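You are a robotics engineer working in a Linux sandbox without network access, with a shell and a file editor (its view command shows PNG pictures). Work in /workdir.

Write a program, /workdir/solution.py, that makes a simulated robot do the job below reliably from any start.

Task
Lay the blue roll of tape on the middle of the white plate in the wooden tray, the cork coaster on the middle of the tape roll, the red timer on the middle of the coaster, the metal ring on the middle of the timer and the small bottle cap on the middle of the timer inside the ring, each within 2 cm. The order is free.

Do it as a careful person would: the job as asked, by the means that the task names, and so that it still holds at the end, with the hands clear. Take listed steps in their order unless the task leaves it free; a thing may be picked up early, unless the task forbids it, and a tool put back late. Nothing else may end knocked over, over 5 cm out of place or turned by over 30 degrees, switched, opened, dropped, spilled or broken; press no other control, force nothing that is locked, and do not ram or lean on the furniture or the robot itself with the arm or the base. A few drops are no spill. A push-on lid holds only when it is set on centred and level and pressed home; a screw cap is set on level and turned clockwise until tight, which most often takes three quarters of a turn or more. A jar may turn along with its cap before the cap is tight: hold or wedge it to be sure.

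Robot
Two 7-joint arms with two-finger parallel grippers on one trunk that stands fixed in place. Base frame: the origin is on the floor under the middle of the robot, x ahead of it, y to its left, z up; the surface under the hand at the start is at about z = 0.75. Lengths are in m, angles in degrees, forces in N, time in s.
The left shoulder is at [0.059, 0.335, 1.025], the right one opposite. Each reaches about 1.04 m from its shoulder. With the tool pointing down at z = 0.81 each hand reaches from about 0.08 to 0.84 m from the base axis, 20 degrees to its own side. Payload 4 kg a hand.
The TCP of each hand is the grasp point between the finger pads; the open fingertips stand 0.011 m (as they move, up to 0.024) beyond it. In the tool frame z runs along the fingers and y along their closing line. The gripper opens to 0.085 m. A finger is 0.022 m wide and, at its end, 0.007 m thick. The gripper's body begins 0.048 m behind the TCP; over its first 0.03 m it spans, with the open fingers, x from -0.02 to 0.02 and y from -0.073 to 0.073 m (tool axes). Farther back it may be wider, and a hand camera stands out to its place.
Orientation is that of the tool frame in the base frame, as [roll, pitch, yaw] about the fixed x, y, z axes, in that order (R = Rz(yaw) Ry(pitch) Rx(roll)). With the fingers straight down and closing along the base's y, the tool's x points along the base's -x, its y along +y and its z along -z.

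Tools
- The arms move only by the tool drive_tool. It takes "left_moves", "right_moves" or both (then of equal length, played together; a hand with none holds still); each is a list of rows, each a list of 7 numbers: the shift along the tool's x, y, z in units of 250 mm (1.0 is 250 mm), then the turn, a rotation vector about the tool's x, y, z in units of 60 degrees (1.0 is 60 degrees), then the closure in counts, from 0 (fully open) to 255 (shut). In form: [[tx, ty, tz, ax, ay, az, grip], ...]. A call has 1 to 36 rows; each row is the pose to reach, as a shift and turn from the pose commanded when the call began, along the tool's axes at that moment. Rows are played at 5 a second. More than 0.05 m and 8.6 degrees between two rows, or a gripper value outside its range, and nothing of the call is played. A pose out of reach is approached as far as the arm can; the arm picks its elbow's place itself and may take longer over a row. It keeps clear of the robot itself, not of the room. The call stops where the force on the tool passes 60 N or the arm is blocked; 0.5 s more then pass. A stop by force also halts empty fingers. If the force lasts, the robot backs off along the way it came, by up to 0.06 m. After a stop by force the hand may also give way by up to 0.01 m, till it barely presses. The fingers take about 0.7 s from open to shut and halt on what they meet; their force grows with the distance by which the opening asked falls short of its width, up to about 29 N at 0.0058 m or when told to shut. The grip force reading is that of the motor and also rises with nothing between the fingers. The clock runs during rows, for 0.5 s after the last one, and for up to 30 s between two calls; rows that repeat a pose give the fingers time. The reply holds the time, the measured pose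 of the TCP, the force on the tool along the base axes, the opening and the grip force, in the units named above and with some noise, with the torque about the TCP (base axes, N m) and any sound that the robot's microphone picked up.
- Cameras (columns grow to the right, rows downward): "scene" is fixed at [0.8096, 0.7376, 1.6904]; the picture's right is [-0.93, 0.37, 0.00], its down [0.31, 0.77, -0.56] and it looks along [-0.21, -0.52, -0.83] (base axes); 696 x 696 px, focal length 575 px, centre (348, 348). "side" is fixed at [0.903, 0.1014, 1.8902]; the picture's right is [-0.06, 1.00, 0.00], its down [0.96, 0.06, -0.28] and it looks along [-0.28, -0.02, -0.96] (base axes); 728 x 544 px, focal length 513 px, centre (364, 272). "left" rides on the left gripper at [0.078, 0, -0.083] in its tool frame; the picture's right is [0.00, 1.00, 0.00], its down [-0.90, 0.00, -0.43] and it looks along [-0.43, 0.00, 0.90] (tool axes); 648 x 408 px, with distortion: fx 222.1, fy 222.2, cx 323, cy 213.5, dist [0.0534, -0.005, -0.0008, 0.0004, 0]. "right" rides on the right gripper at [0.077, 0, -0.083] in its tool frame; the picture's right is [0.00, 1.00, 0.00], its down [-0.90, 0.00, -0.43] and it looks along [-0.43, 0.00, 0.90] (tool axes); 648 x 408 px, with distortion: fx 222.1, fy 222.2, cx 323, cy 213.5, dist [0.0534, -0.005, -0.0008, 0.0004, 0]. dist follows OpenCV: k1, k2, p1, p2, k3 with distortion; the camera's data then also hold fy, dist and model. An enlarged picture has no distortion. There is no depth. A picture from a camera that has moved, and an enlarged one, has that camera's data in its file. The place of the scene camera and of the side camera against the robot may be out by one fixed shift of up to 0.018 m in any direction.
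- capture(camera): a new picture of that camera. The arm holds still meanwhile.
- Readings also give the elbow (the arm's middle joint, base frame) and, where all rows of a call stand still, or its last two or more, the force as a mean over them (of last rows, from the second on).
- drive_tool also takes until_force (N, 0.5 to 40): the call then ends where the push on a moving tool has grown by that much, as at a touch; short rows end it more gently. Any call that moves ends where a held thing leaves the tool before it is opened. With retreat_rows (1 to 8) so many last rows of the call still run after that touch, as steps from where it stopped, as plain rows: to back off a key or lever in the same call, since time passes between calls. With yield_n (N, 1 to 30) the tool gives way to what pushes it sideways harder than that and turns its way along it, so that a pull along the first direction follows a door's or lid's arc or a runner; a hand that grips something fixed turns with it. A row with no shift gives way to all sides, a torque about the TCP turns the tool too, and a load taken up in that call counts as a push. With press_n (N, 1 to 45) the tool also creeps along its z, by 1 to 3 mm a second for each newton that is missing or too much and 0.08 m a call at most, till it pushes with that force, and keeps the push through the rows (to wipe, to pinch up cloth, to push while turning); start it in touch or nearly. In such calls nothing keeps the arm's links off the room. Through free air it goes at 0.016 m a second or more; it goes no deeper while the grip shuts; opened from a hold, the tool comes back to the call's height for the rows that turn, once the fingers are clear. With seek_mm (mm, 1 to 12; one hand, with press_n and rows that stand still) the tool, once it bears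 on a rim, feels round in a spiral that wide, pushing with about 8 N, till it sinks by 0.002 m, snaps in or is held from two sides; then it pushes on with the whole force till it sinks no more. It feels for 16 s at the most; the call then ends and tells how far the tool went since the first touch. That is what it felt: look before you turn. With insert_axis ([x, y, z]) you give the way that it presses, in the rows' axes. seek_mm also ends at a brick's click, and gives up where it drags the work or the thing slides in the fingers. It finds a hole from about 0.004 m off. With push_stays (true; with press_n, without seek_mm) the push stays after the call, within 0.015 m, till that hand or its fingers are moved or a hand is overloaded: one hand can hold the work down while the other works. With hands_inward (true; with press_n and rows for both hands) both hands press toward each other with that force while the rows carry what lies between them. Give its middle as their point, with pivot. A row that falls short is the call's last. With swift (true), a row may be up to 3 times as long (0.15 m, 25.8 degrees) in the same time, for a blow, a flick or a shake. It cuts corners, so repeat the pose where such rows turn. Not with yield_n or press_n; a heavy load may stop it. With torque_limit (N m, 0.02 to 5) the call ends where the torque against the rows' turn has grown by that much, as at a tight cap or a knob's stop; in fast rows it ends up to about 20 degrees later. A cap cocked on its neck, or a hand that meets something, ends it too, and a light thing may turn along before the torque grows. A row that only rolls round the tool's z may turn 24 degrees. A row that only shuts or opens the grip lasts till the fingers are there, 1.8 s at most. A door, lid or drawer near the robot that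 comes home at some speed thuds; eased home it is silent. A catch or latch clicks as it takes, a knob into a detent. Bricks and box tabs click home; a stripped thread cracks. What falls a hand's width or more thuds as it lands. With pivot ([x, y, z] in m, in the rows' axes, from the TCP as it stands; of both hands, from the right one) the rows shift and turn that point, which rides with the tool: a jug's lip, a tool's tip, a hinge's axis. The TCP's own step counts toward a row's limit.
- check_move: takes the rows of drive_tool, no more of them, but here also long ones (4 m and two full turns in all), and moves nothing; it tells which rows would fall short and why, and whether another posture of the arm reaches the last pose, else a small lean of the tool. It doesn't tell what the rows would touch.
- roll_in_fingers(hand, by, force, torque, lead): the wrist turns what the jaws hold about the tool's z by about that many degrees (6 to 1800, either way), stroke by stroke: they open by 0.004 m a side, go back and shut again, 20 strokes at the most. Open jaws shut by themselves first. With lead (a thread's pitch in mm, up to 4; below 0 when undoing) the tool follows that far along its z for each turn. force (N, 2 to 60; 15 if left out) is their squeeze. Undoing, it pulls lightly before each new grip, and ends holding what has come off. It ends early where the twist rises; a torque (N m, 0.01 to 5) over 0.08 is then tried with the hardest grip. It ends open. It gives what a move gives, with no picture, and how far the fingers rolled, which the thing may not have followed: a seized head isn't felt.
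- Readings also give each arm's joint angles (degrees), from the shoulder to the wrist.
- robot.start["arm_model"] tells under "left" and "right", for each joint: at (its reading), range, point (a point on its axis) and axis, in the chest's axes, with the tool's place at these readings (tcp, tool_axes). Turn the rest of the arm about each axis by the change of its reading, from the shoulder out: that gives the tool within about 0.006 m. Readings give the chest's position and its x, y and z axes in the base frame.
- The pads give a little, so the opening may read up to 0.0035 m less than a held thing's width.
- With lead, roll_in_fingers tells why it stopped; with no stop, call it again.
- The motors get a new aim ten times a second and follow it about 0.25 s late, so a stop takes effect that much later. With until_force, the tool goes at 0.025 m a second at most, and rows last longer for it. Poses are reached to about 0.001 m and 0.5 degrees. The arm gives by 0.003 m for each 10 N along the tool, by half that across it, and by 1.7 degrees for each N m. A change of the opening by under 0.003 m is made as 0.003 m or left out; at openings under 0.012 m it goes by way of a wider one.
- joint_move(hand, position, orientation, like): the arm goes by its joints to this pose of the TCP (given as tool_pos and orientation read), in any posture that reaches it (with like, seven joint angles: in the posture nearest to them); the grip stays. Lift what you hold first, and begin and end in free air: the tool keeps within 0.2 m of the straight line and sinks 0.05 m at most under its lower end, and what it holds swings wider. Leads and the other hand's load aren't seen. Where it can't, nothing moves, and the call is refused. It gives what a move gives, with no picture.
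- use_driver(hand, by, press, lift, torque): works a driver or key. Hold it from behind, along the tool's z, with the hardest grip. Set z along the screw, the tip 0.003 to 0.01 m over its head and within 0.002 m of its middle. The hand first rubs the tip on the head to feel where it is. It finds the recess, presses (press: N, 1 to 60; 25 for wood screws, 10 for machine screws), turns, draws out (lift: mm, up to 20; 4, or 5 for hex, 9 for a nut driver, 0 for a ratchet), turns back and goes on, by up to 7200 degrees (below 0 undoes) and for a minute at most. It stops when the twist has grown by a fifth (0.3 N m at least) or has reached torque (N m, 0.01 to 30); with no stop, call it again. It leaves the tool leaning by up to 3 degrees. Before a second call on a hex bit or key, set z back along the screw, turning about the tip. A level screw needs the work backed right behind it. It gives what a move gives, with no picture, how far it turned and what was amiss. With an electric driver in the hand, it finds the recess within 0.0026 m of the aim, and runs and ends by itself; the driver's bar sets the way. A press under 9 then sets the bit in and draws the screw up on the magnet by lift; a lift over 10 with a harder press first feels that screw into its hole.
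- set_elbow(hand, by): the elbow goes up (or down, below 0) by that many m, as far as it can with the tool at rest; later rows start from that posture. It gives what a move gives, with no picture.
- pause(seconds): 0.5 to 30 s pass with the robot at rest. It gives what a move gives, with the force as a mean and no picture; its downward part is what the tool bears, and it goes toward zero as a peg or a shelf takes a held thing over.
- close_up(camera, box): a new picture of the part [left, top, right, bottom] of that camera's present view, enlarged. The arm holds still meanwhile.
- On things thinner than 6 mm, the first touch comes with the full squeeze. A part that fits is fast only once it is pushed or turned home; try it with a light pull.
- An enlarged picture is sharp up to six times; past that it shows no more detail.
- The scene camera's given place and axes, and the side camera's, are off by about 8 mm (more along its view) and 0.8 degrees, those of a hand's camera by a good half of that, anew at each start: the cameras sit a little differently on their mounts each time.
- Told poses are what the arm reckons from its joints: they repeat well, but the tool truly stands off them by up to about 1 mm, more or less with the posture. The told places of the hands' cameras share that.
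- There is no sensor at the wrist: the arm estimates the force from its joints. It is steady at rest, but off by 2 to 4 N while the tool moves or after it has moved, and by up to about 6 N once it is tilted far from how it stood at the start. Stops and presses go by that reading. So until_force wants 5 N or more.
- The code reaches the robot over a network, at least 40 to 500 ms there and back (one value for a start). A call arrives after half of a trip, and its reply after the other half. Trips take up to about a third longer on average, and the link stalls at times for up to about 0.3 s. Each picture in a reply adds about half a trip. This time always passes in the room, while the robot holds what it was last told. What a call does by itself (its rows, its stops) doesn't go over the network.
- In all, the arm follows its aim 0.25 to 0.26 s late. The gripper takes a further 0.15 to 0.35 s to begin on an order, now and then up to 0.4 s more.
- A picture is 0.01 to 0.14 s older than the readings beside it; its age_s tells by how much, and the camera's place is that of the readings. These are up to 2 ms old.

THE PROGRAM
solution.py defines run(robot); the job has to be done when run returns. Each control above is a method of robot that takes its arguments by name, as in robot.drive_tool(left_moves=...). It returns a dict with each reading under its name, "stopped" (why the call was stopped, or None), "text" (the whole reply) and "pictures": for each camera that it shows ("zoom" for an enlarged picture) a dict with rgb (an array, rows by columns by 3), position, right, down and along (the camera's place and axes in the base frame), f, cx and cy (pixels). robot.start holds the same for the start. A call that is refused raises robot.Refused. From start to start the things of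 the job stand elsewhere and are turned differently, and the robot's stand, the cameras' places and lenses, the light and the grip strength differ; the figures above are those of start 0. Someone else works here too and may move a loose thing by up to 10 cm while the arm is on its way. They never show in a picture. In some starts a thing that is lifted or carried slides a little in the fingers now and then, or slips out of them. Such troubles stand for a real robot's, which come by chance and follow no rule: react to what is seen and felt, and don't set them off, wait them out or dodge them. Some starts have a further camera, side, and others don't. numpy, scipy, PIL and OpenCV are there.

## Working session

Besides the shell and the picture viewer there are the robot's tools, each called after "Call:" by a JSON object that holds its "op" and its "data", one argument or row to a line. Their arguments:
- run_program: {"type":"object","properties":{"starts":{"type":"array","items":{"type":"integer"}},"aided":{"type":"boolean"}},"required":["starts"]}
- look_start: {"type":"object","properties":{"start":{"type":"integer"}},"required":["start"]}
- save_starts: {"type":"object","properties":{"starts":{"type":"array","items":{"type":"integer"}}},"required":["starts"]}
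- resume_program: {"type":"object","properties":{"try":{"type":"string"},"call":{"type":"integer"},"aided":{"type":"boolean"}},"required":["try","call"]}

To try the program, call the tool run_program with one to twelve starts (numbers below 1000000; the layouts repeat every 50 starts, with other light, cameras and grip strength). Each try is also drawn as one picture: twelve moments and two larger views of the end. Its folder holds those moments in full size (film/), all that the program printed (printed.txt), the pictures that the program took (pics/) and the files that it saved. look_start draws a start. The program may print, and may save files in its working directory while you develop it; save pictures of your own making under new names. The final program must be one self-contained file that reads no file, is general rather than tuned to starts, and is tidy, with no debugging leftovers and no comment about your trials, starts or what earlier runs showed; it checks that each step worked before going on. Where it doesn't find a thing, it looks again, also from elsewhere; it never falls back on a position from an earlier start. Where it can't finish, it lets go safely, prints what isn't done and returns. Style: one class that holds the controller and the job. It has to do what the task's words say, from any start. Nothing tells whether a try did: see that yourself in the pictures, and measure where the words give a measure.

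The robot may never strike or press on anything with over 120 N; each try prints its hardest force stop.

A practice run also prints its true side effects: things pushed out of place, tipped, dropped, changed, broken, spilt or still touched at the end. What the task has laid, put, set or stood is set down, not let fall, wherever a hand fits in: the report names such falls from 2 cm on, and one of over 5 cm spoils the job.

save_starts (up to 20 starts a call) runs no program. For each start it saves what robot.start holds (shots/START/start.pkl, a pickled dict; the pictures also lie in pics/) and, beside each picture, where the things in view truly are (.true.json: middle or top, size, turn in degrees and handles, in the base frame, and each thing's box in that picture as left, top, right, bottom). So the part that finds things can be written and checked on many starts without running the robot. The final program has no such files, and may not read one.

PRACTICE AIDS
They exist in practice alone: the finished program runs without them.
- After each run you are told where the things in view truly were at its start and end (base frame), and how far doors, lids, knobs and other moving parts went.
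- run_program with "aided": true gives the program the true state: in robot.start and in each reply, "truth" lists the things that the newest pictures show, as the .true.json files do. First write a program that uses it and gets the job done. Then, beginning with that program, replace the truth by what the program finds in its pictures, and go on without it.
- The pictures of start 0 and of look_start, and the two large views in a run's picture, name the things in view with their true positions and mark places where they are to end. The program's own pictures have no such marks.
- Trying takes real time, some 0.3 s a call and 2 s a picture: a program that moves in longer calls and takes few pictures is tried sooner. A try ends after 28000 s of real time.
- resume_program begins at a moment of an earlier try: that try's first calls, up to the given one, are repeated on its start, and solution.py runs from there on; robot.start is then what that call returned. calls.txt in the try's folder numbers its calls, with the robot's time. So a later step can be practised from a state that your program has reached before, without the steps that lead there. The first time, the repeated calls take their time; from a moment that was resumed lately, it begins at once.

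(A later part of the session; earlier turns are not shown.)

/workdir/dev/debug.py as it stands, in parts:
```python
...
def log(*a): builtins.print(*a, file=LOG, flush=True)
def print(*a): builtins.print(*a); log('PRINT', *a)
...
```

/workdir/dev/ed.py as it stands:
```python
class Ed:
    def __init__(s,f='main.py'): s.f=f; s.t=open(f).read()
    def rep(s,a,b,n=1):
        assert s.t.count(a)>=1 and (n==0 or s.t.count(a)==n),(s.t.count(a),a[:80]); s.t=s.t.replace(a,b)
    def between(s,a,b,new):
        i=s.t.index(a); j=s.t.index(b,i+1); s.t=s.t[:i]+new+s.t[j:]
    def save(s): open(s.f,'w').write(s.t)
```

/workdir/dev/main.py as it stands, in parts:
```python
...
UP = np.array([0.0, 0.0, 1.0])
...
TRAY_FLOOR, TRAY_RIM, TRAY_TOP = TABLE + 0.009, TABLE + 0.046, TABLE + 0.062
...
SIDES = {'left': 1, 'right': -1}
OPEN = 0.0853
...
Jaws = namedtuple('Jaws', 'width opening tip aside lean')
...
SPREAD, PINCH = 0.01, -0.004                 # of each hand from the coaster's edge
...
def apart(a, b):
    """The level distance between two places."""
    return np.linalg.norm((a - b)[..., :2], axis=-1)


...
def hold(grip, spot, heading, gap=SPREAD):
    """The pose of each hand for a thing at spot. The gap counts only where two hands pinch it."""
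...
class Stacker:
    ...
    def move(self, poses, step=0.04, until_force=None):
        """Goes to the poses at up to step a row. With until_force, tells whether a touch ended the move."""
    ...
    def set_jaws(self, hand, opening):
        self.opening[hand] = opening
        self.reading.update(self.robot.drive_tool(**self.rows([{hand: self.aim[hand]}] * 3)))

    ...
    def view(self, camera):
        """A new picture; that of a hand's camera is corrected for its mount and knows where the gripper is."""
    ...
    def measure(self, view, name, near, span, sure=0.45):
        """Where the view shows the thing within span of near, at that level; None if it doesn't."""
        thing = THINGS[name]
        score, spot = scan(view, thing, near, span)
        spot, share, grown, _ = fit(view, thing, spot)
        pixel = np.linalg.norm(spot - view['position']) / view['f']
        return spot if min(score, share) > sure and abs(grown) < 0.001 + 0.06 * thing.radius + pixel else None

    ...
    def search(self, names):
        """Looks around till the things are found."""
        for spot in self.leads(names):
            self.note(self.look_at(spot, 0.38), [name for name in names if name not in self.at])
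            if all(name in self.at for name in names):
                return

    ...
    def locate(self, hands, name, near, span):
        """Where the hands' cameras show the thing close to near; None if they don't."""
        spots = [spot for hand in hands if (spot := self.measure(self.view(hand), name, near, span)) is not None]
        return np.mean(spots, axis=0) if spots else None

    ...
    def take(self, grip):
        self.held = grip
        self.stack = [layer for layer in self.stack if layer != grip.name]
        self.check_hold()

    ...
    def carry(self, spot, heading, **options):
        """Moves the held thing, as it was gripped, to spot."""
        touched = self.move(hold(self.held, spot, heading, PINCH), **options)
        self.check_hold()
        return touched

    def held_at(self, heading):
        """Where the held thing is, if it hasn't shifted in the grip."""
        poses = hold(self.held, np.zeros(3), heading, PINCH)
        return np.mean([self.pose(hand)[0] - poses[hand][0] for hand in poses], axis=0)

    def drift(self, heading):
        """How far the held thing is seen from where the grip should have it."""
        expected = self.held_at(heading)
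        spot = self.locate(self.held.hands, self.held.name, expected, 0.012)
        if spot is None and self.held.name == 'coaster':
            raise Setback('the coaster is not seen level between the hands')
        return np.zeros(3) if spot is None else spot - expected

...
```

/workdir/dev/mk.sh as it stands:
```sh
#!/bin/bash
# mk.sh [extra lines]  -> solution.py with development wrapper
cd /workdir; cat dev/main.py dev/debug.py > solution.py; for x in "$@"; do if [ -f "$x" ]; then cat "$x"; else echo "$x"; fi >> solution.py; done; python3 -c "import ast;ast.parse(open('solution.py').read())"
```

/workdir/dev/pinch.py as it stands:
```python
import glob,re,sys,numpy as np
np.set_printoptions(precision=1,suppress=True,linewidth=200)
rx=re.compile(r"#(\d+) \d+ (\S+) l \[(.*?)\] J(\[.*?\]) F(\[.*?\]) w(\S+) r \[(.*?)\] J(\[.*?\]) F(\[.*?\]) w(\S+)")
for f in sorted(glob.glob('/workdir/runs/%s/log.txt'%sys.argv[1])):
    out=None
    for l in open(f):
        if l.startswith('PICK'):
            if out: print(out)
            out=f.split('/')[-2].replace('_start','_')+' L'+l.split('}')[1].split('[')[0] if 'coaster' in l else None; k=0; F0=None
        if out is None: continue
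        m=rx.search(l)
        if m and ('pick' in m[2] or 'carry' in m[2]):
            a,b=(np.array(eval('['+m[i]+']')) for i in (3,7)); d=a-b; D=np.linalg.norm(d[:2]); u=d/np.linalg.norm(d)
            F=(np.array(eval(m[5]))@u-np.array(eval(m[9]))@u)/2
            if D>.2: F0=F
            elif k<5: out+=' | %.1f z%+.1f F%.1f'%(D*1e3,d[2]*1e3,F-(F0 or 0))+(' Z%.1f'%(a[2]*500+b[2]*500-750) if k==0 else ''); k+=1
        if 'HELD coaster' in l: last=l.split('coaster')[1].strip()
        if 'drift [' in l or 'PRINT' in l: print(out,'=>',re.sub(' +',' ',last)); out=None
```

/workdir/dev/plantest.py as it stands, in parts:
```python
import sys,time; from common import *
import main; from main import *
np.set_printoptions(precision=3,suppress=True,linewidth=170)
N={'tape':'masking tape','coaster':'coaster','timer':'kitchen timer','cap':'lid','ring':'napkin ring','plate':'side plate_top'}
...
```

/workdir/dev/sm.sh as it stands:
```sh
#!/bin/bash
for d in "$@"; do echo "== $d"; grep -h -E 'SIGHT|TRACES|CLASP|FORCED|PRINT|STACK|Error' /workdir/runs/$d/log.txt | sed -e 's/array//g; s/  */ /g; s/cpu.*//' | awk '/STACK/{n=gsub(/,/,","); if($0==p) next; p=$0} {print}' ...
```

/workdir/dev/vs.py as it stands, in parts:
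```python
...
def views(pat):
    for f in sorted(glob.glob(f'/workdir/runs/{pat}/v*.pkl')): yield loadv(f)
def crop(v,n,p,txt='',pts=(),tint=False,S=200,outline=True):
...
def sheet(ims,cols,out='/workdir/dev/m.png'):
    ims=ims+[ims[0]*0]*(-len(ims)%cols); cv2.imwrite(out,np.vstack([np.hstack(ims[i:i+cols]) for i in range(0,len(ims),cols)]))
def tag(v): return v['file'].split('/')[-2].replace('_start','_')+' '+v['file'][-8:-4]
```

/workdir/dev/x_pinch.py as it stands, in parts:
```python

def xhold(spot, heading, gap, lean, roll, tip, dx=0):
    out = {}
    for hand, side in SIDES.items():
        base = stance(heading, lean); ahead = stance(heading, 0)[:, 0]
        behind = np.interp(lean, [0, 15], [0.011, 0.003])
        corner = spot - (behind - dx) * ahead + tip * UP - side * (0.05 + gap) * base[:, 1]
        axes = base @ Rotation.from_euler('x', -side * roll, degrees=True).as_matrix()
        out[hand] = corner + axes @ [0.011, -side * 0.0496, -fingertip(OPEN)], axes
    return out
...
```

```bash
cd /workdir/runs; grep -E 'TRIAL|Error' 019*/log.txt | sed 's/.*start//; s/log.txt:TRIAL//; s/  */ /g; s/ w 0.*//'
```

```text
28/ (-4.5, 1.5, 0, 15, 0) F 1.4 2.5 lift 13 0 end [ 0. 0. 13.] 0
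28/ (-4.5, 0.3, 0, 15, 0) F 1.3 2.9 lift 13 0 end [ 0. 0. 13.] 0
28/ (-4.5, -1, 0, 15, 0) F 4.5 1.7 lift 12 0 end [ 0. 0. 12.] 0
28/ (-4.5, -2.2, 0, 15, 0) F 4.4 0.5 lift 9 0 end [-1. 0. 11.] 0
28/ (-4.5, -3.5, 0, 15, 0) F 5.3 1.7 lift 7 1 end [-2. 0. 10.] 1
28/ (-4.5, 1.5, 0, 10, 3) F 2.4 2.0 lift 13 0 end [ 1. 0. 14.] 2
28/ (-4.5, 0.3, 0, 10, 3) F 1.6 2.1 lift 12 0 end [ 0. 0. 13.] 1
28/ (-4.5, -1, 0, 10, 3) F 3.6 1.6 lift 11 1 end [ 0. 0. 12.] 1
28/ (-4.5, -2.2, 0, 10, 3) F 4.3 0.7 lift 10 1 end [-1. 0. 11.] 1
28/ (-4.5, -3.5, 0, 10, 3) F 4.3 2.1 lift 7 1 end [-1. 0. 10.] 0
28/ (-4.5, 1.5, 0, 25, -3) F 1.6 0.8 lift 13 1 end [-1. 0. 14.] 3
28/ (-4.5, 0.3, 0, 25, -3) F 1.0 1.5 lift 13 1 end [-1. -1. 13.] 3
28/ (-4.5, -1, 0, 25, -3) F 2.4 2.0 lift 12 1 end [ 0. 0. 12.] 1
28/ (-4.5, -2.2, 0, 25, -3) F 3.1 1.7 lift 9 0 end [-2. 0. 11.] 0
28/ (-4.5, -3.5, 0, 25, -3) setback stopped in row 4 (left hand): the held thing left the tool; the commanded pose is now the measured one
28/ (-4.5, 1.5, 0, 35, 3) F 2.0 1.2 lift 13 0 end [ 2. 0. 13.] 2
28/ (-4.5, 0.3, 0, 35, 3) F 1.5 1.1 lift 12 0 end [-1. 0. 13.] 1
28/ (-4.5, -1, 0, 35, 3) F 2.7 1.4 lift 12 1 end [ 0. 0. 12.] 0
28/ (-4.5, -2.2, 0, 35, 3) F 3.1 1.4 lift 9 0 end [-1. 0. 11.] 1
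28/ (-4.5, -3.5, 0, 35, 3) setback stopped in row 4 (right hand): the held thing left the tool; the commanded pose is now the measured one
31/ (-4.5, 1.5, 0, 15, 0) F 2.9 0.8 lift 13 0 end [ 0. 0. 13.] 0
31/ (-4.5, 0.3, 0, 15, 0) F 1.8 0.5 lift 13 0 end [-1. 0. 13.] 0
31/ (-4.5, -1, 0, 15, 0) F 2.7 1.5 lift 11 0 end [ 0. 0. 12.] 0
31/ (-4.5, -2.2, 0, 15, 0) setback stopped in row 4 (right hand): the held thing left the tool; the commanded pose is now the measured one
31/ (-4.5, -3.5, 0, 15, 0) setback stopped in row 4 (right hand): the held thing left the tool; the commanded pose is now the measured one
31/ (-4.5, 1.5, 0, 10, 3) F 2.0 1.8 lift 13 0 end [ 0. 0. 14.] 0
31/ (-4.5, 0.3, 0, 10, 3) F 2.5 0.7 lift 12 0 end [-1. 0. 13.] 0
31/ (-4.5, -1, 0, 10, 3) F 3.4 0.6 lift 11 0 end [-1. 0. 12.] 0
31/ (-4.5, -2.2, 0, 10, 3) F 4.9 0.6 lift 9 0 end [-1. 0. 11.] 0
31/ (-4.5, -3.5, 0, 10, 3) setback stopped in row 3 (right hand): the held thing left the tool; the commanded pose is now the measured one
31/ (-4.5, 1.5, 0, 25, -3) F 2.8 -1.0 lift 12 1 end [10. 0. 0.] 0
31/ (-4.5, 0.3, 0, 25, -3) F 2.9 1.3 lift 12 0 end [ 0. 0. 12.] 1
31/ (-4.5, -1, 0, 25, -3) F 4.2 2.1 lift 11 0 end [-1. 0. 11.] 0
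31/ (-4.5, -2.2, 0, 25, -3) setback stopped in row 4 (right hand): the held thing left the tool; the commanded pose is now the measured one
31/ (-4.5, -3.5, 0, 25, -3) setback stopped in row 4 (right hand): the held thing left the tool; the commanded pose is now the measured one
31/ (-4.5, 1.5, 0, 35, 3) setback a pose was out of reach
31/ (-4.5, 0.3, 0, 35, 3) setback a pose was out of reach
31/ (-4.5, -1, 0, 35, 3) setback a pose was out of reach
31/ (-4.5, -2.2, 0, 35, 3) setback a pose was out of reach
31/ (-4.5, -3.5, 0, 35, 3) setback a pose was out of reach
```

```bash
cd /workdir/dev; python3 - <<'E'
import re,glob,numpy as np
exec(open('x_pinch.py').read().split('def run')[0].replace('def xhold','from main import *\ndef xhold'))
rx=re.compile(r"#(\d+) \d+ (\S+) l \[(.*?)\] J(\[.*?\]) F(\[.*?\]) w(\S+) r \[(.*?)\] J(\[.*?\]) F(\[.*?\]) w(\S+)")
for f in sorted(glob.glob('/workdir/runs/019*/log.txt')):
    rows=[]
    for l in open(f):
        m=rx.search(l)
        if m: rows.append((eval('['+m[3]+']')[2],eval(m[5])[2],eval('['+m[7]+']')[2],eval(m[9])[2]))
        if l.startswith('TRIAL'):
            t=eval(l[6:l.index(')')+1]); z0=xhold(np.array([0,0,.75]),0,.01,t[3],0,0)['left'][0][2]
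            low=[r for r in rows if r[0]<z0+.004 and r[2]<z0+.005]
            low=[r for i,r in enumerate(rows) if r[0]<z0+.004 and (i==0 or rows[i-1][0]>z0+.014)][:1] or low[:1]
            if low: i=rows.index(low[0]); print(f[-10:-8],t[1],t[3],*['| l %.1f F%.1f r %.1f F%.1f'%((r[0]-z0)*1e3,r[1],(r[2]-z0)*1e3,r[3]) for r in rows[i:i+2]], 'SB' if 'setback' in l else '')
            rows=[]
E
```

```text
28 1.5 15 | l 1.4 F-0.1 r 0.7 F2.2 | l 1.5 F-0.5 r 0.9 F1.2 
28 0.3 15 | l 2.5 F-1.4 r 2.0 F0.5 | l 2.7 F0.2 r 2.6 F0.3 
28 -1 15 | l 0.4 F-1.3 r 1.3 F1.5 | l 1.2 F-1.2 r 1.2 F1.5 
28 -2.2 15 | l 0.1 F0.5 r 0.4 F-0.2 | l 0.2 F-0.1 r 0.1 F-0.1 
28 -3.5 15 | l 0.0 F2.2 r 0.6 F4.4 | l -0.4 F1.1 r -0.2 F5.6 
28 1.5 10 | l 0.4 F1.8 r 0.8 F4.5 | l 0.3 F2.8 r 0.4 F5.4 
28 0.3 10 | l 3.1 F-1.5 r 2.0 F0.1 | l 2.5 F-1.7 r 2.7 F0.6 
28 -1 10 | l 1.1 F-1.7 r 1.2 F0.6 | l 1.4 F-2.4 r 1.1 F0.4 
28 -2.2 10 | l 0.3 F-1.1 r 0.6 F1.3 | l 0.2 F-2.3 r -0.1 F2.3 
28 -3.5 10 | l 0.1 F1.9 r 0.4 F3.5 | l -0.4 F0.4 r 0.1 F3.9 
28 1.5 25 | l -2.4 F3.0 r -1.8 F4.3 | l -2.6 F3.8 r -2.5 F5.1 
28 0.3 25 | l 2.5 F-0.9 r 2.6 F0.9 | l 2.4 F-1.0 r 2.8 F-0.1 
28 -1 25 | l 1.3 F-1.4 r 1.0 F0.1 | l 1.8 F-1.0 r 1.4 F1.3 
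28 -2.2 25 | l 0.0 F-1.0 r 0.6 F2.8 | l -0.1 F-0.8 r 0.3 F1.4 
28 -3.5 25 | l -0.1 F2.4 r 0.1 F2.8 | l -0.4 F1.5 r -0.5 F2.6 SB
28 1.5 35 | l 1.4 F-0.8 r 1.6 F0.2 | l 1.3 F0.1 r 1.0 F0.9 
28 0.3 35 | l 2.0 F-1.9 r 2.3 F1.1 | l 2.6 F-1.5 r 2.7 F-0.5 
28 -1 35 | l 1.5 F-1.0 r 1.2 F-0.1 | l 0.6 F-1.1 r 1.2 F1.0 
28 -2.2 35 | l -0.1 F0.3 r 0.6 F3.3 | l 0.1 F-2.2 r 0.2 F2.2 
28 -3.5 35 | l -0.2 F2.5 r 0.4 F4.1 | l -0.5 F3.3 r -0.1 F2.8 SB
31 1.5 15 | l 1.1 F1.9 r 1.2 F0.8 | l 2.1 F-0.3 r 1.5 F1.4 
31 0.3 15 | l 3.0 F1.3 r 1.9 F1.0 | l 2.6 F-0.1 r 2.9 F2.7 
31 -1 15 | l 0.8 F0.3 r 1.0 F1.6 | l 1.4 F-0.4 r 0.7 F2.4 
31 -2.2 15 | l 0.4 F2.3 r 0.4 F3.3 | l 0.2 F2.1 r 0.2 F3.4 SB
31 -3.5 15 | l 0.2 F5.4 r 0.2 F12.8 | l -0.1 F8.0 r -0.5 F11.7 SB
31 1.5 10 | l 0.8 F1.0 r 1.2 F1.1 | l 1.4 F-0.5 r 1.4 F1.0 
31 0.3 10 | l 2.1 F1.3 r 1.8 F1.2 | l 3.2 F0.9 r 3.0 F2.3 
31 -1 10 | l 0.7 F1.2 r 1.0 F1.1 | l 1.8 F-0.8 r 1.1 F1.5 
31 -2.2 10 | l 0.6 F2.8 r 0.5 F5.5 | l 0.4 F1.6 r -0.0 F2.9 
31 -3.5 10 | l 0.5 F3.8 r -0.0 F6.2 | l 0.1 F2.5 r -0.1 F6.0 SB
31 1.5 25 | l 1.3 F1.2 r 1.4 F0.1 | l 1.4 F0.6 r 1.4 F1.3 
31 0.3 25 | l 3.8 F3.7 r 4.1 F3.3 | l 1.5 F0.4 r 1.4 F1.3 
31 -1 25 | l 1.6 F2.2 r 1.5 F-0.1 | l 1.7 F-0.7 r 1.0 F-0.2 
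31 -2.2 25 | l 0.5 F3.7 r 0.5 F5.7 | l 0.2 F2.4 r 0.0 F4.0 SB
31 -3.5 25 | l 0.2 F7.0 r 0.2 F9.9 | l -0.1 F7.9 r -0.7 F8.9 SB
```

```bash
cd /workdir/runs; grep -B5 -A2 'setback stopped' 019_start31/log.txt | sed 's/J\[[^]]*\]//g; s/  */ /g' | cut -c1-200 | head -30; grep -h -B1 -A1 "left the tool" 01[0-7]*/log.txt | grep '#' | grep -E ' l \[.* r \[' | cut -c1-200
```

```text
 #45 87 <module>/run l [0.4087, -0.2496, 0.7925] F[-0.7, 0.7, -1.4] w0.0853 r [0.4089, -0.4692, 0.7919] F[-1.1, 2.8, 0.4] w0.0853 
 #47 88 <module>/run l [0.4079, -0.2497, 0.7799] F[-1.0, 0.3, 1.3] w0.0853 r [0.4077, -0.4685, 0.7808] F[0.2, 2.7, 0.8] w0.0853 
 #48 91 <module>/run l [0.4088, -0.2495, 0.7633] F[-0.1, 0.2, 3.8] w0.0853 r [0.4084, -0.4687, 0.7632] F[-1.9, 2.9, 9.2] w0.0855 
 #49 93 <module>/run l [0.4086, -0.262, 0.7629] F[-0.4, 5.6, 5.4] w0.0855 r [0.4087, -0.4567, 0.7628] F[-0.8, -1.1, 7.9] w0.0863 
 #50 94 <module>/run l [0.4074, -0.2638, 0.7673] F[-0.9, 4.8, -1.2] w0.0853 r [0.4073, -0.4539, 0.7679] F[0.1, -0.3, 1.7] w0.0853 stopped in row 4 (right hand): the held thing left the tool; the comma
TRIAL (-4.5, -2.2, 0, 15, 0) setback stopped in row 4 (right hand): the held thing left the tool; the commanded pose is now the measured one
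 #51 96 run/shift l [0.4068, -0.2635, 0.7968] F[-1.5, 2.9, -0.5] w0.0853 r [0.4073, -0.4542, 0.7978] F[-0.6, -0.1, 0.4] w0.0853 
 #53 97 <module>/run l [0.4074, -0.2497, 0.7793] F[-1.3, 0.2, 1.5] w0.0853 r [0.407, -0.4685, 0.7795] F[-0.5, 1.0, 3.1] w0.0853 
 #54 100 <module>/run l [0.4069, -0.2494, 0.7633] F[-1.9, 0.7, 5.4] w0.0853 r [0.4079, -0.4688, 0.7633] F[1.5, 3.1, 12.8] w0.0855 
 #55 102 <module>/run l [0.4084, -0.2618, 0.763] F[-0.9, 7.1, 8.0] w0.0861 r [0.4082, -0.4588, 0.7626] F[0.0, -3.9, 11.7] w0.0863 
 #56 103 <module>/run l [0.4064, -0.2635, 0.7658] F[-1.5, 3.2, -0.9] w0.0853 r [0.406, -0.4538, 0.7655] F[-1.6, 1.0, 1.7] w0.0853 stopped in row 4 (right hand): the held thing left the tool; the comma
TRIAL (-4.5, -3.5, 0, 15, 0) setback stopped in row 4 (right hand): the held thing left the tool; the commanded pose is now the measured one
 #57 104 run/shift l [0.4064, -0.2633, 0.796] F[-1.1, 2.9, -1.3] w0.0853 r [0.4057, -0.4546, 0.7957] F[1.0, 1.3, 1.2] w0.0853 
 #59 106 <module>/run l [0.4055, -0.2499, 0.7842] F[-0.6, 1.2, 0.2] w0.0853 r [0.4055, -0.4682, 0.7842] F[-0.4, 2.5, 1.5] w0.0853 
--
 #113 187 <module>/run l [0.4106, -0.2493, 0.7886] F[-1.7, 0.3, -2.6] w0.0853 r [0.4107, -0.4694, 0.7892] F[-0.9, 1.6, 0.7] w0.0853 
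 #115 188 <module>/run l [0.4097, -0.2493, 0.7779] F[-1.1, 1.2, 1.0] w0.0853 r [0.4089, -0.4684, 0.7776] F[-1.2, 2.2, 1.6] w0.0853 
 #116 190 <module>/run l [0.4095, -0.2493, 0.7625] F[-1.3, 2.7, 6.7] w0.0853 r [0.41, -0.4686, 0.7625] F[-1.5, 5.4, 10.8] w0.0855 
 #117 193 <module>/run l [0.411, -0.2618, 0.7622] F[-0.2, 7.2, 7.7] w0.0861 r [0.411, -0.459, 0.7616] F[-2.3, -3.7, 12.6] w0.0863 
 #118 194 <module>/run l [0.4097, -0.2624, 0.7626] F[0.1, 3.7, 0.7] w0.0855 r [0.4083, -0.4543, 0.7632] F[1.4, -0.4, 1.1] w0.0853 stopped in row 3 (right hand): the held thing left the tool; the comma
TRIAL (-4.5, -3.5, 0, 10, 3) setback stopped in row 3 (right hand): the held thing left the tool; the commanded pose is now the measured one
 #119 195 run/shift l [0.4091, -0.2626, 0.7923] F[-2.2, 3.2, -1.9] w0.0853 r [0.4083, -0.4546, 0.7931] F[-0.1, 1.3, 0.8] w0.0853 
 #121 203 <module>/run l [0.3996, -0.2494, 0.7856] F[-1.6, 0.9, 1.2] w0.0853 r [0.3993, -0.4681, 0.7862] F[0.6, 1.8, 2.1] w0.0853 ['heard: thud']
--
 #161 282 <module>/run l [0.4039, -0.2501, 0.7925] F[-1.4, 1.7, -1.1] w0.0853 r [0.4038, -0.4691, 0.7928] F[-0.2, 2.6, 0.6] w0.0853 
 #163 284 <module>/run l [0.4011, -0.2504, 0.7819] F[0.5, 1.5, 0.8] w0.0853 r [0.4015, -0.4696, 0.7815] F[-0.1, 2.6, 1.8] w0.0853 
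 #164 286 <module>/run l [0.4017, -0.2504, 0.7646] F[-2.4, 2.8, 5.8] w0.0853 r [0.4014, -0.4702, 0.7644] F[-0.3, 1.9, 7.7] w0.0853 
 #165 288 <module>/run l [0.4024, -0.2634, 0.7644] F[-1.7, 5.9, 7.1] w0.0855 r [0.4022, -0.4588, 0.7641] F[0.7, -2.9, 7.2] w0.0863 
 #166 290 <module>/run l [0.4007, -0.2639, 0.7667] F[-1.2, 3.0, -0.6] w0.0853 r [0.4009, -0.4546, 0.7683] F[-2.1, -1.9, 0.4] w0.0853 stopped in row 4 (right hand): the held thing left the tool; the co
TRIAL (-4.5, -2.2, 0, 25, -3) setback stopped in row 4 (right hand): the held thing left the tool; the commanded pose is now the measured one
```

```bash
cd /workdir/dev; grep -h "drift/locate coaster" ../runs/01[2-7]*/log.txt | awk '{printf "%s %s %s %s | ", $4,$6,$8,$10; if (NR%8==0) print ""}' | head -12; python3 - <<'E'
from ed import Ed
e=Ed()
e.rep("'coaster': Jaws(OPEN, OPEN, 0.0008, 0.0996, 15),","'coaster': Jaws(OPEN, OPEN, -0.0004, 0.0996, 15),")
e.rep("SPREAD, PINCH = 0.01, -0.004 ","SPREAD, PINCH = 0.01, -0.0045")
e.rep('''            self.move(hold(grip, spot, grip.pick, PINCH), step=0.003)
        else:
            self.set_jaws(*grip.hands, jaws.width - 0.012)
        self.take(grip)
        return True
''','''            self.move(hold(grip, spot, grip.pick, PINCH), step=0.003)
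            self.take(grip)
            self.carry(spot + 0.018 * UP, grip.pick, step=0.004)
            self.drift(grip.pick)
        else:
            self.set_jaws(*grip.hands, jaws.width - 0.012)
            self.take(grip)
        return True
''')
e.rep("return max(TRAY_TOP, spot[2], *tops) + 0.022","return max([TRAY_TOP, *tops]) + 0.022")
e.rep("if self.carry(spot + 0.0005 * UP, heading, step=0.004, until_force=7):","if self.carry(spot + 0.001 * UP, heading, step=0.004, until_force=7):")
e.rep('''        """How far the held thing is seen from where the grip should have it."""''','''        """How far the held thing is seen from where the grip should have it; the coaster has to be seen."""''')
e.save()
E
```

```text
ok 0.73 0.75 -0.0 | ok 0.72 0.74 -0.2 | ok 0.72 0.67 -0.0 | ok 0.74 0.76 0.4 | ok 0.65 0.67 0.5 | ok 0.65 0.56 0.4 | ok 0.77 0.83 -0.9 | ok 0.73 0.67 0.3 | 
ok 0.77 0.75 1.0 | ok 0.74 0.80 0.3 | ok 0.79 0.94 0.2 | ok 0.74 0.68 0.7 | ok 0.67 0.76 -0.2 | ok 0.67 0.56 0.5 | ok 0.78 0.90 0.1 | ok 0.72 0.70 0.5 | 
ok 0.90 0.80 1.0 | ok 0.65 0.78 -0.1 | ok 0.55 0.71 -0.5 | ok 0.69 0.70 1.1 | ok 0.80 0.70 0.4 | ok 0.70 0.58 0.3 | ok 0.82 0.87 -0.1 | ok 0.76 0.69 0.2 | 
ok 0.76 0.83 -0.3 | ok 0.80 0.77 -0.5 | ok 0.69 0.79 -0.2 | ok 0.67 0.73 0.4 | ok 0.63 0.82 0.1 | ok 0.69 0.69 0.3 | ok 0.84 0.82 0.1 | ok 0.81 0.84 1.3 | 
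ok 0.79 0.65 -0.1 | ok 0.71 0.52 0.4 | NO 0.63 0.22 -0.1 | NO 0.68 0.29 -1.0 | ok 0.77 0.52 -0.0 | ok 0.75 0.56 0.1 | ok 0.76 0.49 -0.2 | ok 0.71 0.58 -0.6 | 
ok 0.83 0.90 0.1 | ok 0.64 0.84 -1.3 | ok 0.67 0.67 0.4 | NO 0.68 0.43 0.4 | ok 0.77 0.88 0.4 | ok 0.75 0.72 0.8 | ok 0.73 0.75 0.4 | ok 0.51 0.62 -0.2 | 
ok 0.67 0.88 0.5 | ok 0.68 0.78 0.3 | ok 0.49 0.53 0.1 | ok 0.60 0.53 0.1 | ok 0.77 0.84 0.0 | ok 0.51 0.60 -0.1 | ok 0.50 0.62 -0.1 | ok 0.62 0.57 0.4 | 
ok 0.91 0.82 0.3 | ok 0.73 0.60 0.9 | NO 0.37 0.18 -0.0 | NO 0.32 0.19 -0.1 | NO 0.60 0.30 -0.5 | NO 0.35 0.31 -0.4 | NO 0.34 0.20 0.2 | NO 0.37 0.17 0.0 | 
NO 0.14 0.03 -0.0 | NO 0.08 0.02 0.1 | NO 0.33 0.18 -0.0 | NO 0.36 0.22 -0.2 | ok 0.65 0.49 -0.7 | ok 0.62 0.54 -0.7 | NO 0.34 0.19 0.0 | NO 0.36 0.18 0.5 | 
ok 0.68 0.51 -0.5 | ok 0.56 0.57 -0.1 | NO 0.34 0.20 0.0 | NO 0.35 0.20 -0.3 | ok 0.69 0.55 -0.3 | ok 0.60 0.62 0.2 | NO 0.34 0.21 0.1 | NO 0.37 0.20 0.0 | 
ok 0.70 0.51 -0.2 | ok 0.60 0.62 0.1 | NO 0.65 0.32 -0.2 | NO 0.48 0.33 0.5 | NO 0.61 0.44 0.5 | NO 0.43 0.36 -0.1 | NO 0.63 0.29 -0.2 | NO 0.46 0.31 0.3 | 
NO 0.59 0.42 0.6 | NO 0.43 0.33 0.4 | 
```

```bash
cd /workdir/dev; python3 - <<'E'
from ed import Ed
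e=Ed()
e.rep('''    def locate(self, hands, name, near, span):
        """Where the hands' cameras show the thing close to near; None if they don't."""
        spots = [spot for hand in hands if (spot := self.measure(self.view(hand), name, near, span)) is not None]
''','''    def locate(self, hands, name, near, span, sure=0.45):
        """Where the hands' cameras show the thing close to near; None if they don't."""
        spots = [spot for hand in hands if (spot := self.measure(self.view(hand), name, near, span, sure)) is not None]
''')
e.rep('''        expected = self.held_at(heading)
        spot = self.locate(self.held.hands, self.held.name, expected, 0.012)
        if spot is None and self.held.name == 'coaster':
''','''        expected, pinched = self.held_at(heading), self.held.name == 'coaster'
        spot = self.locate(self.held.hands, self.held.name, expected, 0.012, sure=0.38 if pinched else 0.45)
        if spot is None and pinched:
''')
e.save()
E
./mk.sh
```

```text
(no output)
```

Call:
{"op": "run_program", "data": {
  "starts": [31,81,33,34,35,36,38,39],
  "aided": true
}}

```text
start 31: the program ran to its end; ended at 328 s after 167 calls; force stops 0; side effects: none; picture: runs/020_start31/film.png
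truly, at the start (base frame, m): masking tape middle [0.454, 0.336, 0.762], turned 10.0 degrees; side plate top [0.68, -0.086, 0.765], turned -90.0 degrees; coaster middle [0.404, -0.359, 0.753], turned 108.0 degrees; kitchen timer middle [0.686, -0.421, 0.767], turned -7.0 degrees; coaster top [0.404, -0.359, 0.756], turned 108.0 degrees; napkin ring middle [0.465, 0.149, 0.764], turned -54.0 degrees; dial middle [0.686, -0.421, 0.798], turned to 0.0 degrees (shut 0.0, open 355.0); lid middle [0.72, 0.264, 0.756], turned -90.0 degrees; marker pen middle [0.767, -0.503, 0.759], turned -110.0 degrees; marker cap middle [0.816, -0.519, 0.758], turned -110.0 degrees; side plate middle [0.68, -0.086, 0.769], turned -90.0 degrees; wooden tray middle [0.68, -0.086, 0.781], turned -90.0 degrees
truly, at the end (base frame, m): masking tape middle [0.679, -0.085, 0.778], turned 8.0 degrees; side plate top [0.68, -0.086, 0.765], turned -90.0 degrees; coaster middle [0.678, -0.084, 0.793], turned 116.0 degrees; kitchen timer middle [0.679, -0.083, 0.813], turned 23.0 degrees; coaster top [0.678, -0.084, 0.796], turned 116.0 degrees; napkin ring middle [0.678, -0.083, 0.872], turned -33.0 degrees; dial middle [0.679, -0.083, 0.844], turned to 0.0 degrees (shut 0.0, open 355.0); lid middle [0.679, -0.083, 0.865], turned -118.0 degrees; marker pen middle [0.767, -0.503, 0.759], turned -110.0 degrees
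truly, parts that move: dial turns from 0 (shut) to 355 (open) degrees: 0 at the start, 0 to 0 on the way, 0 at the end; box end flap turns from 0 (shut) to 90 (open) degrees: 0 at the start, 0 to 0 on the way, 0 at the end
The stack is complete.

start 81: the program ran to its end; ended at 424 s after 216 calls; force stops 0; side effects: none; picture: runs/020_start81/film.png
truly, at the start (base frame, m): masking tape middle [0.454, 0.336, 0.762], turned 10.0 degrees; side plate top [0.68, -0.086, 0.765], turned -90.0 degrees; coaster middle [0.404, -0.359, 0.753], turned 108.0 degrees; kitchen timer middle [0.686, -0.421, 0.767], turned -7.0 degrees; coaster top [0.404, -0.359, 0.756], turned 108.0 degrees; napkin ring middle [0.465, 0.149, 0.764], turned -54.0 degrees; dial middle [0.686, -0.421, 0.798], turned to 0.0 degrees (shut 0.0, open 355.0); lid middle [0.72, 0.264, 0.756], turned -90.0 degrees; marker pen middle [0.767, -0.503, 0.759], turned -110.0 degrees; marker cap middle [0.816, -0.519, 0.758], turned -110.0 degrees; side plate middle [0.68, -0.086, 0.769], turned -90.0 degrees; wooden tray middle [0.68, -0.086, 0.781], turned -90.0 degrees; sticky tape roll middle [0.933, -0.525, 0.797], turned 10.0 degrees
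truly, at the end (base frame, m): masking tape middle [0.68, -0.085, 0.778], turned -5.0 degrees; side plate top [0.68, -0.086, 0.765], turned -90.0 degrees; coaster middle [0.68, -0.084, 0.793], turned 117.0 degrees; kitchen timer middle [0.677, -0.085, 0.813], turned 23.0 degrees; coaster top [0.68, -0.084, 0.796], turned 117.0 degrees; napkin ring middle [0.677, -0.086, 0.872], turned -34.0 degrees; dial middle [0.677, -0.085, 0.844], turned to 0.4 degrees (shut 0.0, open 355.0); lid middle [0.677, -0.086, 0.865], turned -118.0 degrees
truly, parts that move: dial turns from 0 (shut) to 355 (open) degrees: 0 at the start, 0 to 0.4 on the way, 0.4 at the end; box end flap turns from 0 (shut) to 90 (open) degrees: 0 at the start, 0 to 0 on the way, 0 at the end; rear dust flap turns from 0 (shut) to 120 (open) degrees: 1.5 at the start, 1.5 to 1.5 on the way, 1.5 at the end
The stack is complete.

start 33: the program ran to its end; ended at 617 s after 342 calls; force stops 0; side effects: none; picture: runs/020_start33/film.png
truly, at the start (base frame, m): masking tape middle [0.556, 0.515, 0.762], turned -77.0 degrees; side plate top [0.73, -0.094, 0.765], turned -90.0 degrees; coaster middle [0.401, -0.215, 0.753], turned -132.0 degrees; kitchen timer middle [0.486, -0.48, 0.767], turned -41.0 degrees; coaster top [0.401, -0.215, 0.756], turned -132.0 degrees; napkin ring middle [0.393, 0.084, 0.764], turned 65.0 degrees; dial middle [0.486, -0.48, 0.798], turned to 0.0 degrees (shut 0.0, open 355.0); lid middle [0.77, 0.256, 0.756], turned -90.0 degrees; side plate middle [0.73, -0.094, 0.769], turned -90.0 degrees; wooden tray middle [0.73, -0.094, 0.781], turned -90.0 degrees; marker pen middle [0.817, -0.503, 0.759], turned -110.0 degrees
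truly, at the end (base frame, m): masking tape middle [0.729, -0.094, 0.778], turned -113.0 degrees; side plate top [0.73, -0.094, 0.765], turned -90.0 degrees; coaster middle [0.729, -0.093, 0.793], turned -123.0 degrees; kitchen timer middle [0.73, -0.094, 0.813], turned 23.0 degrees; coaster top [0.729, -0.093, 0.796], turned -123.0 degrees; napkin ring middle [0.73, -0.094, 0.872], turned 104.0 degrees; dial middle [0.73, -0.094, 0.844], turned to 0.3 degrees (shut 0.0, open 355.0); lid middle [0.729, -0.093, 0.865], turned -138.0 degrees
truly, parts that move: dial turns from 0 (shut) to 355 (open) degrees: 0 at the start, 0 to 0.5 on the way, 0.3 at the end; box end flap turns from 0 (shut) to 90 (open) degrees: 0 at the start, 0 to 0 on the way, 0 at the end; tuck tab turns from 0 (shut) to 80 (open) degrees: 3.1 at the start, 3.1 to 3.1 on the way, 3.1 at the end
Setback: the timer is not in the fingers
Setback: the cap is not in the fingers
Setback: the cap is not in the fingers
The stack is complete.

start 34: the program ran to its end; ended at 305 s after 162 calls; force stops 0; side effects: none; picture: runs/020_start34/film.png
truly, at the start (base frame, m): masking tape middle [0.732, 0.499, 0.762], turned 7.0 degrees; side plate top [0.68, 0.044, 0.765], turned -90.0 degrees; coaster middle [0.407, -0.271, 0.753], turned 80.0 degrees; kitchen timer middle [0.503, -0.529, 0.767], turned 159.0 degrees; coaster top [0.407, -0.271, 0.756], turned 80.0 degrees; napkin ring middle [0.37, 0.245, 0.764], turned 99.0 degrees; dial middle [0.503, -0.529, 0.798], turned to 0.0 degrees (shut 0.0, open 355.0); lid middle [0.72, 0.394, 0.756], turned -90.0 degrees; side plate middle [0.68, 0.044, 0.769], turned -90.0 degrees; wooden tray middle [0.68, 0.044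, 0.781], turned -90.0 degrees
truly, at the end (base frame, m): masking tape middle [0.68, 0.044, 0.778], turned -32.0 degrees; side plate top [0.68, 0.044, 0.765], turned -90.0 degrees; coaster middle [0.679, 0.044, 0.793], turned 77.0 degrees; kitchen timer middle [0.677, 0.043, 0.813], turned -146.0 degrees; coaster top [0.679, 0.044, 0.796], turned 77.0 degrees; napkin ring middle [0.678, 0.043, 0.872], turned 166.0 degrees; dial middle [0.677, 0.043, 0.844], turned to 0.0 degrees (shut 0.0, open 355.0); lid middle [0.677, 0.043, 0.865], turned -121.0 degrees; marker pen middle [0.767, -0.503, 0.759], turned -110.0 degrees
truly, parts that move: dial turns from 0 (shut) to 355 (open) degrees: 0 at the start, 0 to 0 on the way, 0 at the end; tuck tab turns from 0 (shut) to 80 (open) degrees: 3.1 at the start, 3.1 to 3.1 on the way, 3.1 at the end; box end flap turns from 0 (shut) to 90 (open) degrees: 0 at the start, 0 to 0 on the way, 0 at the end
The stack is complete.

start 35: the program ran to its end; ended at 363 s after 163 calls; force stops 0; side effects: none; picture: runs/020_start35/film.png
truly, at the start (base frame, m): masking tape middle [0.719, 0.6, 0.762], turned -27.0 degrees; side plate top [0.78, 0.015, 0.765], turned -90.0 degrees; coaster middle [0.463, 0.065, 0.753], turned 170.0 degrees; kitchen timer middle [0.635, -0.276, 0.767], turned -11.0 degrees; coaster top [0.463, 0.065, 0.756], turned 170.0 degrees; napkin ring middle [0.487, 0.468, 0.764], turned 114.0 degrees; dial middle [0.635, -0.276, 0.798], turned to 0.0 degrees (shut 0.0, open 355.0); lid middle [0.82, 0.365, 0.756], turned -90.0 degrees; side plate middle [0.78, 0.015, 0.769], turned -90.0 degrees; wooden tray middle [0.78, 0.015, 0.781], turned -90.0 degrees
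truly, at the end (base frame, m): masking tape middle [0.78, 0.015, 0.778], turned -72.0 degrees; side plate top [0.78, 0.015, 0.765], turned -90.0 degrees; coaster middle [0.779, 0.016, 0.793], turned 166.0 degrees; kitchen timer middle [0.779, 0.015, 0.813], turned -36.0 degrees; coaster top [0.779, 0.016, 0.796], turned 166.0 degrees; napkin ring middle [0.78, 0.016, 0.872], turned 104.0 degrees; dial middle [0.779, 0.015, 0.844], turned to 0.4 degrees (shut 0.0, open 355.0); lid middle [0.779, 0.017, 0.865], turned -117.0 degrees
truly, parts that move: dial turns from 0 (shut) to 355 (open) degrees: 0 at the start, 0 to 1 on the way, 0.4 at the end; tuck tab turns from 0 (shut) to 80 (open) degrees: 3.1 at the start, 3.1 to 3.1 on the way, 3.1 at the end; box end flap turns from 0 (shut) to 90 (open) degrees: 0 at the start, 0 to 0 on the way, 0 at the end
The stack is complete.

start 36: the program ran to its end; ended at 310 s after 159 calls; force stops 0; side effects: none; picture: runs/020_start36/film.png
truly, at the start (base frame, m): masking tape middle [0.673, 0.423, 0.762], turned 104.0 degrees; side plate top [0.73, 0.044, 0.765], turned -90.0 degrees; coaster middle [0.491, -0.048, 0.753], turned 53.0 degrees; kitchen timer middle [0.42, -0.22, 0.767], turned -74.0 degrees; coaster top [0.491, -0.048, 0.756], turned 53.0 degrees; napkin ring middle [0.452, 0.342, 0.764], turned -54.0 degrees; dial middle [0.42, -0.22, 0.798], turned to 0.0 degrees (shut 0.0, open 355.0); lid middle [0.77, 0.394, 0.756], turned -90.0 degrees; side plate middle [0.73, 0.044, 0.769], turned -90.0 degrees; wooden tray middle [0.73, 0.044, 0.781], turned -90.0 degrees
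truly, at the end (base frame, m): masking tape middle [0.73, 0.044, 0.778], turned 72.0 degrees; side plate top [0.73, 0.044, 0.765], turned -90.0 degrees; coaster middle [0.729, 0.044, 0.793], turned 30.0 degrees; kitchen timer middle [0.729, 0.044, 0.813], turned -2.0 degrees; coaster top [0.729, 0.044, 0.796], turned 30.0 degrees; napkin ring middle [0.729, 0.043, 0.872], turned -18.0 degrees; dial middle [0.729, 0.044, 0.844], turned to 0.0 degrees (shut 0.0, open 355.0); lid middle [0.729, 0.044, 0.865], turned -118.0 degrees
truly, parts that move: dial turns from 0 (shut) to 355 (open) degrees: 0 at the start, 0 to 0 on the way, 0 at the end; box end flap turns from 0 (shut) to 90 (open) degrees: 0 at the start, 0 to 0 on the way, 0 at the end
The stack is complete.

start 38: the program ran to its end; ended at 338 s after 163 calls; force stops 0; side effects: none; picture: runs/020_start38/film.png
truly, at the start (base frame, m): masking tape middle [0.63, 0.33, 0.762], turned 79.0 degrees; side plate top [0.73, -0.044, 0.765], turned -90.0 degrees; coaster middle [0.485, -0.292, 0.753], turned 74.0 degrees; kitchen timer middle [0.625, -0.393, 0.767], turned -135.0 degrees; coaster top [0.485, -0.292, 0.756], turned 74.0 degrees; napkin ring middle [0.386, 0.308, 0.764], turned -131.0 degrees; dial middle [0.625, -0.393, 0.798], turned to 0.0 degrees (shut 0.0, open 355.0); lid middle [0.77, 0.306, 0.756], turned -90.0 degrees; side plate middle [0.73, -0.044, 0.769], turned -90.0 degrees; wooden tray middle [0.73, -0.044, 0.781], turned -90.0 degrees
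truly, at the end (base frame, m): masking tape middle [0.729, -0.045, 0.778], turned 67.0 degrees; side plate top [0.73, -0.044, 0.765], turned -90.0 degrees; coaster middle [0.73, -0.046, 0.793], turned 96.0 degrees; kitchen timer middle [0.728, -0.047, 0.813], turned -109.0 degrees; coaster top [0.73, -0.046, 0.796], turned 96.0 degrees; napkin ring middle [0.728, -0.047, 0.872], turned -81.0 degrees; dial middle [0.728, -0.047, 0.844], turned to 0.0 degrees (shut 0.0, open 355.0); lid middle [0.728, -0.046, 0.865], turned -115.0 degrees
truly, parts that move: dial turns from 0 (shut) to 355 (open) degrees: 0 at the start, 0 to 0 on the way, 0 at the end; box end flap turns from 0 (shut) to 90 (open) degrees: 0 at the start, 0 to 0 on the way, 0 at the end
The stack is complete.

start 39: the program ran to its end; ended at 309 s after 160 calls; force stops 0; side effects: none; picture: runs/020_start39/film.png
truly, at the start (base frame, m): masking tape middle [0.57, 0.469, 0.762], turned 179.0 degrees; side plate top [0.73, 0.074, 0.765], turned -90.0 degrees; coaster middle [0.426, 0.168, 0.753], turned 141.0 degrees; kitchen timer middle [0.822, -0.219, 0.767], turned -105.0 degrees; coaster top [0.426, 0.168, 0.756], turned 141.0 degrees; napkin ring middle [0.38, 0.364, 0.764], turned -86.0 degrees; dial middle [0.822, -0.219, 0.798], turned to 0.0 degrees (shut 0.0, open 355.0); lid middle [0.77, 0.424, 0.756], turned -90.0 degrees
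truly, at the end (base frame, m): masking tape middle [0.729, 0.073, 0.778], turned 144.0 degrees; side plate top [0.73, 0.074, 0.765], turned -90.0 degrees; coaster middle [0.729, 0.073, 0.793], turned 152.0 degrees; kitchen timer middle [0.729, 0.073, 0.813], turned -127.0 degrees; coaster top [0.729, 0.073, 0.796], turned 152.0 degrees; napkin ring middle [0.73, 0.072, 0.872], turned -37.0 degrees; dial middle [0.729, 0.073, 0.844], turned to 0.0 degrees (shut 0.0, open 355.0); lid middle [0.73, 0.073, 0.865], turned -119.0 degrees
truly, parts that move: dial turns from 0 (shut) to 355 (open) degrees: 0 at the start, 0 to 0 on the way, 0 at the end; box end flap turns from 0 (shut) to 90 (open) degrees: 0 at the start, 0 to 0 on the way, 0 at the end
The stack is complete.
```

```bash
cd /workdir/dev; cp main.py main_v5.py; ./sm.sh 020_start33 020_start81 | grep -v STACK; python3 pinch.py '020*' | cut -c1-150; grep -h "drift/locate coaster" ../runs/020*/log.txt | awk '{printf "%s %s %s %s | ", $4,$6,$8,$10; if (NR%8==0) print ""}'; for f in ../runs/0{08,09,10,14,20}*/log.txt; do t=$(grep -E ' cap (ok|NO).*tilt' $f | tail -1 | sed 's/.*tilt//'); n=$(grep -c -E 'PRINT.*(cap is not|left the tool)' $f); [ $n -gt 0 ] && echo $f $n $t; done
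```

```text
== 020_start33
PRINT Setback: the timer is not in the fingers
TRACES timer [171, 220, 343, 375, 378, 506, 248, 277, 653, 665, 1053, 950, 988, 1027]
SIGHT timer [ 0.41 -0.33 0.78] 0.07 -> -0.20 [ 0.427 -0.361 0.755] [-0.48 0.31 -0.82] true [ 0.485 -0.481 0.767] 0 err [-51. 116. -0.]
SIGHT timer [ 0.68 -0.38 0.78] 0.07 -> -0.01 [ 0.613 -0.29 0.794] [-0.98 0.04 0.22] true [ 0.485 -0.481 0.767] 0 err [142. 191. 24.]
SIGHT timer [ 0.48 -0.48 0.86] 0.2 -> 1.00 [ 0.483 -0.481 0.781] [0. 0. 1.] true [ 0.485 -0.481 0.767] 0 err [-2. 0. 0.]
PRINT Setback: the cap is not in the fingers
TRACES cap [9, 312, 83, 114, 478, 426, 575, 580, 344, 385, 662, 734, 427, 733, 810, 836, 885, 650, 831, 1199]
SIGHT cap [0.86 0.24 0.78] 0.06 -> 1.00 [0.856 0.252 0.756] [0. 0. 1.] true [0.855 0.252 0.756] 180 err [ 1. -0. 0.]
PRINT Setback: the cap is not in the fingers
TRACES cap [2, 301, 320, 97, 483, 136, 516, 512, 618, 704, 373, 768, 420, 754, 514, 464, 539, 856, 717, 1087]
SIGHT cap [0.8 0.16 0.78] 0.06 -> 1.00 [0.797 0.153 0.756] [0. 0. 1.] true [0.796 0.154 0.756] 180 err [ 1. -1. 0.]
SIGHT cap [0.8 0.15 0.76] 0.02 -> 1.00 [0.798 0.153 0.756] [0. 0. 1.] true [0.796 0.154 0.756] 180 err [ 2. -1. 0.]
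CLASP cap ['left'] 0.032 0.054 head -75 lean 50 roll 0 [0.7921 0.1737 0.7745] land (45, ([-0.0198, -0. , 0.0276]))
PRINT The stack is complete.
== 020_start81
SIGHT tape [0.49 0.41 0.76] 0.02 -> 1.00 [0.492 0.408 0.762] [0. 0. 1.] true [0.492 0.408 0.762] 0 err [-0. 0. 0.]
CLASP tape ['left'] 0.018 0.039999999999999994 head 15 lean 0 roll 0 [0.5041 0.3631 0.7835] land (0, ([ 0. , -0.047 , 0.0335]))
PRINT The stack is complete.
020_31 L 10 -4 4  | 193.4 z+0.0 F4.7 Z12.4 | 190.4 z-0.6 F1.4 => [-1. -0.1 0.7] tilt 0
020_33 L 15 21 3 
020_33 L 15 -3 3  | 193.0 z-0.3 F2.6 Z13.0 | 190.1 z+0.2 F0.8 => [-0.3 0.8 0.1] tilt 0
020_34 L 5 -5 -7  | 193.5 z+0.0 F4.4 Z11.6 | 190.1 z+0.4 F3.1 => [ 0.6 -0.7 -0.7] tilt 0
020_35 L 25 6 1  | 194.2 z-0.3 F4.2 Z14.1 | 189.6 z+0.4 F2.3 => [-0.6 0.1 0.5] tilt 0
020_36 L 15 16 -7  | 193.3 z-0.1 F3.3 Z13.2 | 189.5 z-0.4 F1.7 => [0.9 0.2 0.3] tilt 0
020_38 L 15 -15 7  | 192.5 z-0.6 F4.5 Z12.7 | 189.3 z+0.6 F3.3 => [-0.8 0.5 0.6] tilt 1
020_39 L 15 -15 -5  | 192.6 z+0.3 F2.7 Z13.4 | 190.4 z-0.1 F0.8 => [-1.2 0.3 -0.3] tilt 0
020_81 L 30 17 -6 
020_81 L 10 -4 4  | 192.8 z-0.1 F2.5 Z12.2 | 189.9 z-0.7 F1.1 => [-0.1 -0.5 -0. ] tilt 0
ok 0.95 0.90 0.6 | ok 0.60 0.71 0.2 | ok 0.73 0.79 -0.3 | ok 0.54 0.49 0.4 | ok 0.96 0.92 -0.3 | ok 0.83 0.87 0.3 | ok 0.73 0.85 0.5 | ok 0.59 0.72 0.1 | 
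ok 0.99 0.89 0.0 | ok 0.65 0.78 0.1 | ok 0.87 0.72 0.3 | ok 0.58 0.56 -0.3 | ok 0.93 0.96 -0.5 | ok 0.92 0.92 -0.5 | ok 0.73 0.81 -0.8 | ok 0.73 0.82 -0.4 | 
ok 0.76 0.87 0.4 | ok 0.91 0.90 -0.5 | ok 0.71 0.87 0.5 | ok 0.74 0.68 0.2 | ok 0.92 0.94 -0.8 | ok 0.93 0.88 1.6 | ok 0.65 0.54 0.2 | ok 0.71 0.62 1.7 | 
ok 0.91 0.92 -0.3 | ok 0.72 0.82 0.0 | ok 0.80 0.76 -0.7 | ok 0.59 0.60 0.3 | ok 0.96 0.94 0.2 | ok 0.94 0.92 -0.2 | ok 0.75 0.86 0.7 | ok 0.68 0.50 0.3 | 
../runs/014_start16/log.txt 2 180
../runs/020_start33/log.txt 2 180
```

```bash
cd /workdir/dev; cat > q5.py <<'E'
from vs import *
up,dn=[],[]
for d in sorted(glob.glob('/workdir/runs/0[12][0-9]_*')):
    if not ('016' <= d.split('/')[-1][:3] <= '020' or '014_start16' in d or '013' in d): continue
    got={0:0,180:0}
    for v in views(d.split('/')[-1]):
        t=v['tilt']['cap']; T=v['T']['cap']
        if t in got and v['camera'] in SIDES and ('sight' in v['who'] or 'hover' in v['who']) and T is not None and apart(T,v['position'])<.05 and not got[t] and v['held'] is None:
            got[t]=1; (up if t==0 else dn).append(crop(v,'cap',T,tag(v)+'\n%d d%.2f'%(t,v['position'][2]-T[2]),S=150,outline=False))
print(len(up),len(dn))
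sheet(up[:16]+dn[:16],8)
E
python3 q5.py
```

```text
20 11
```

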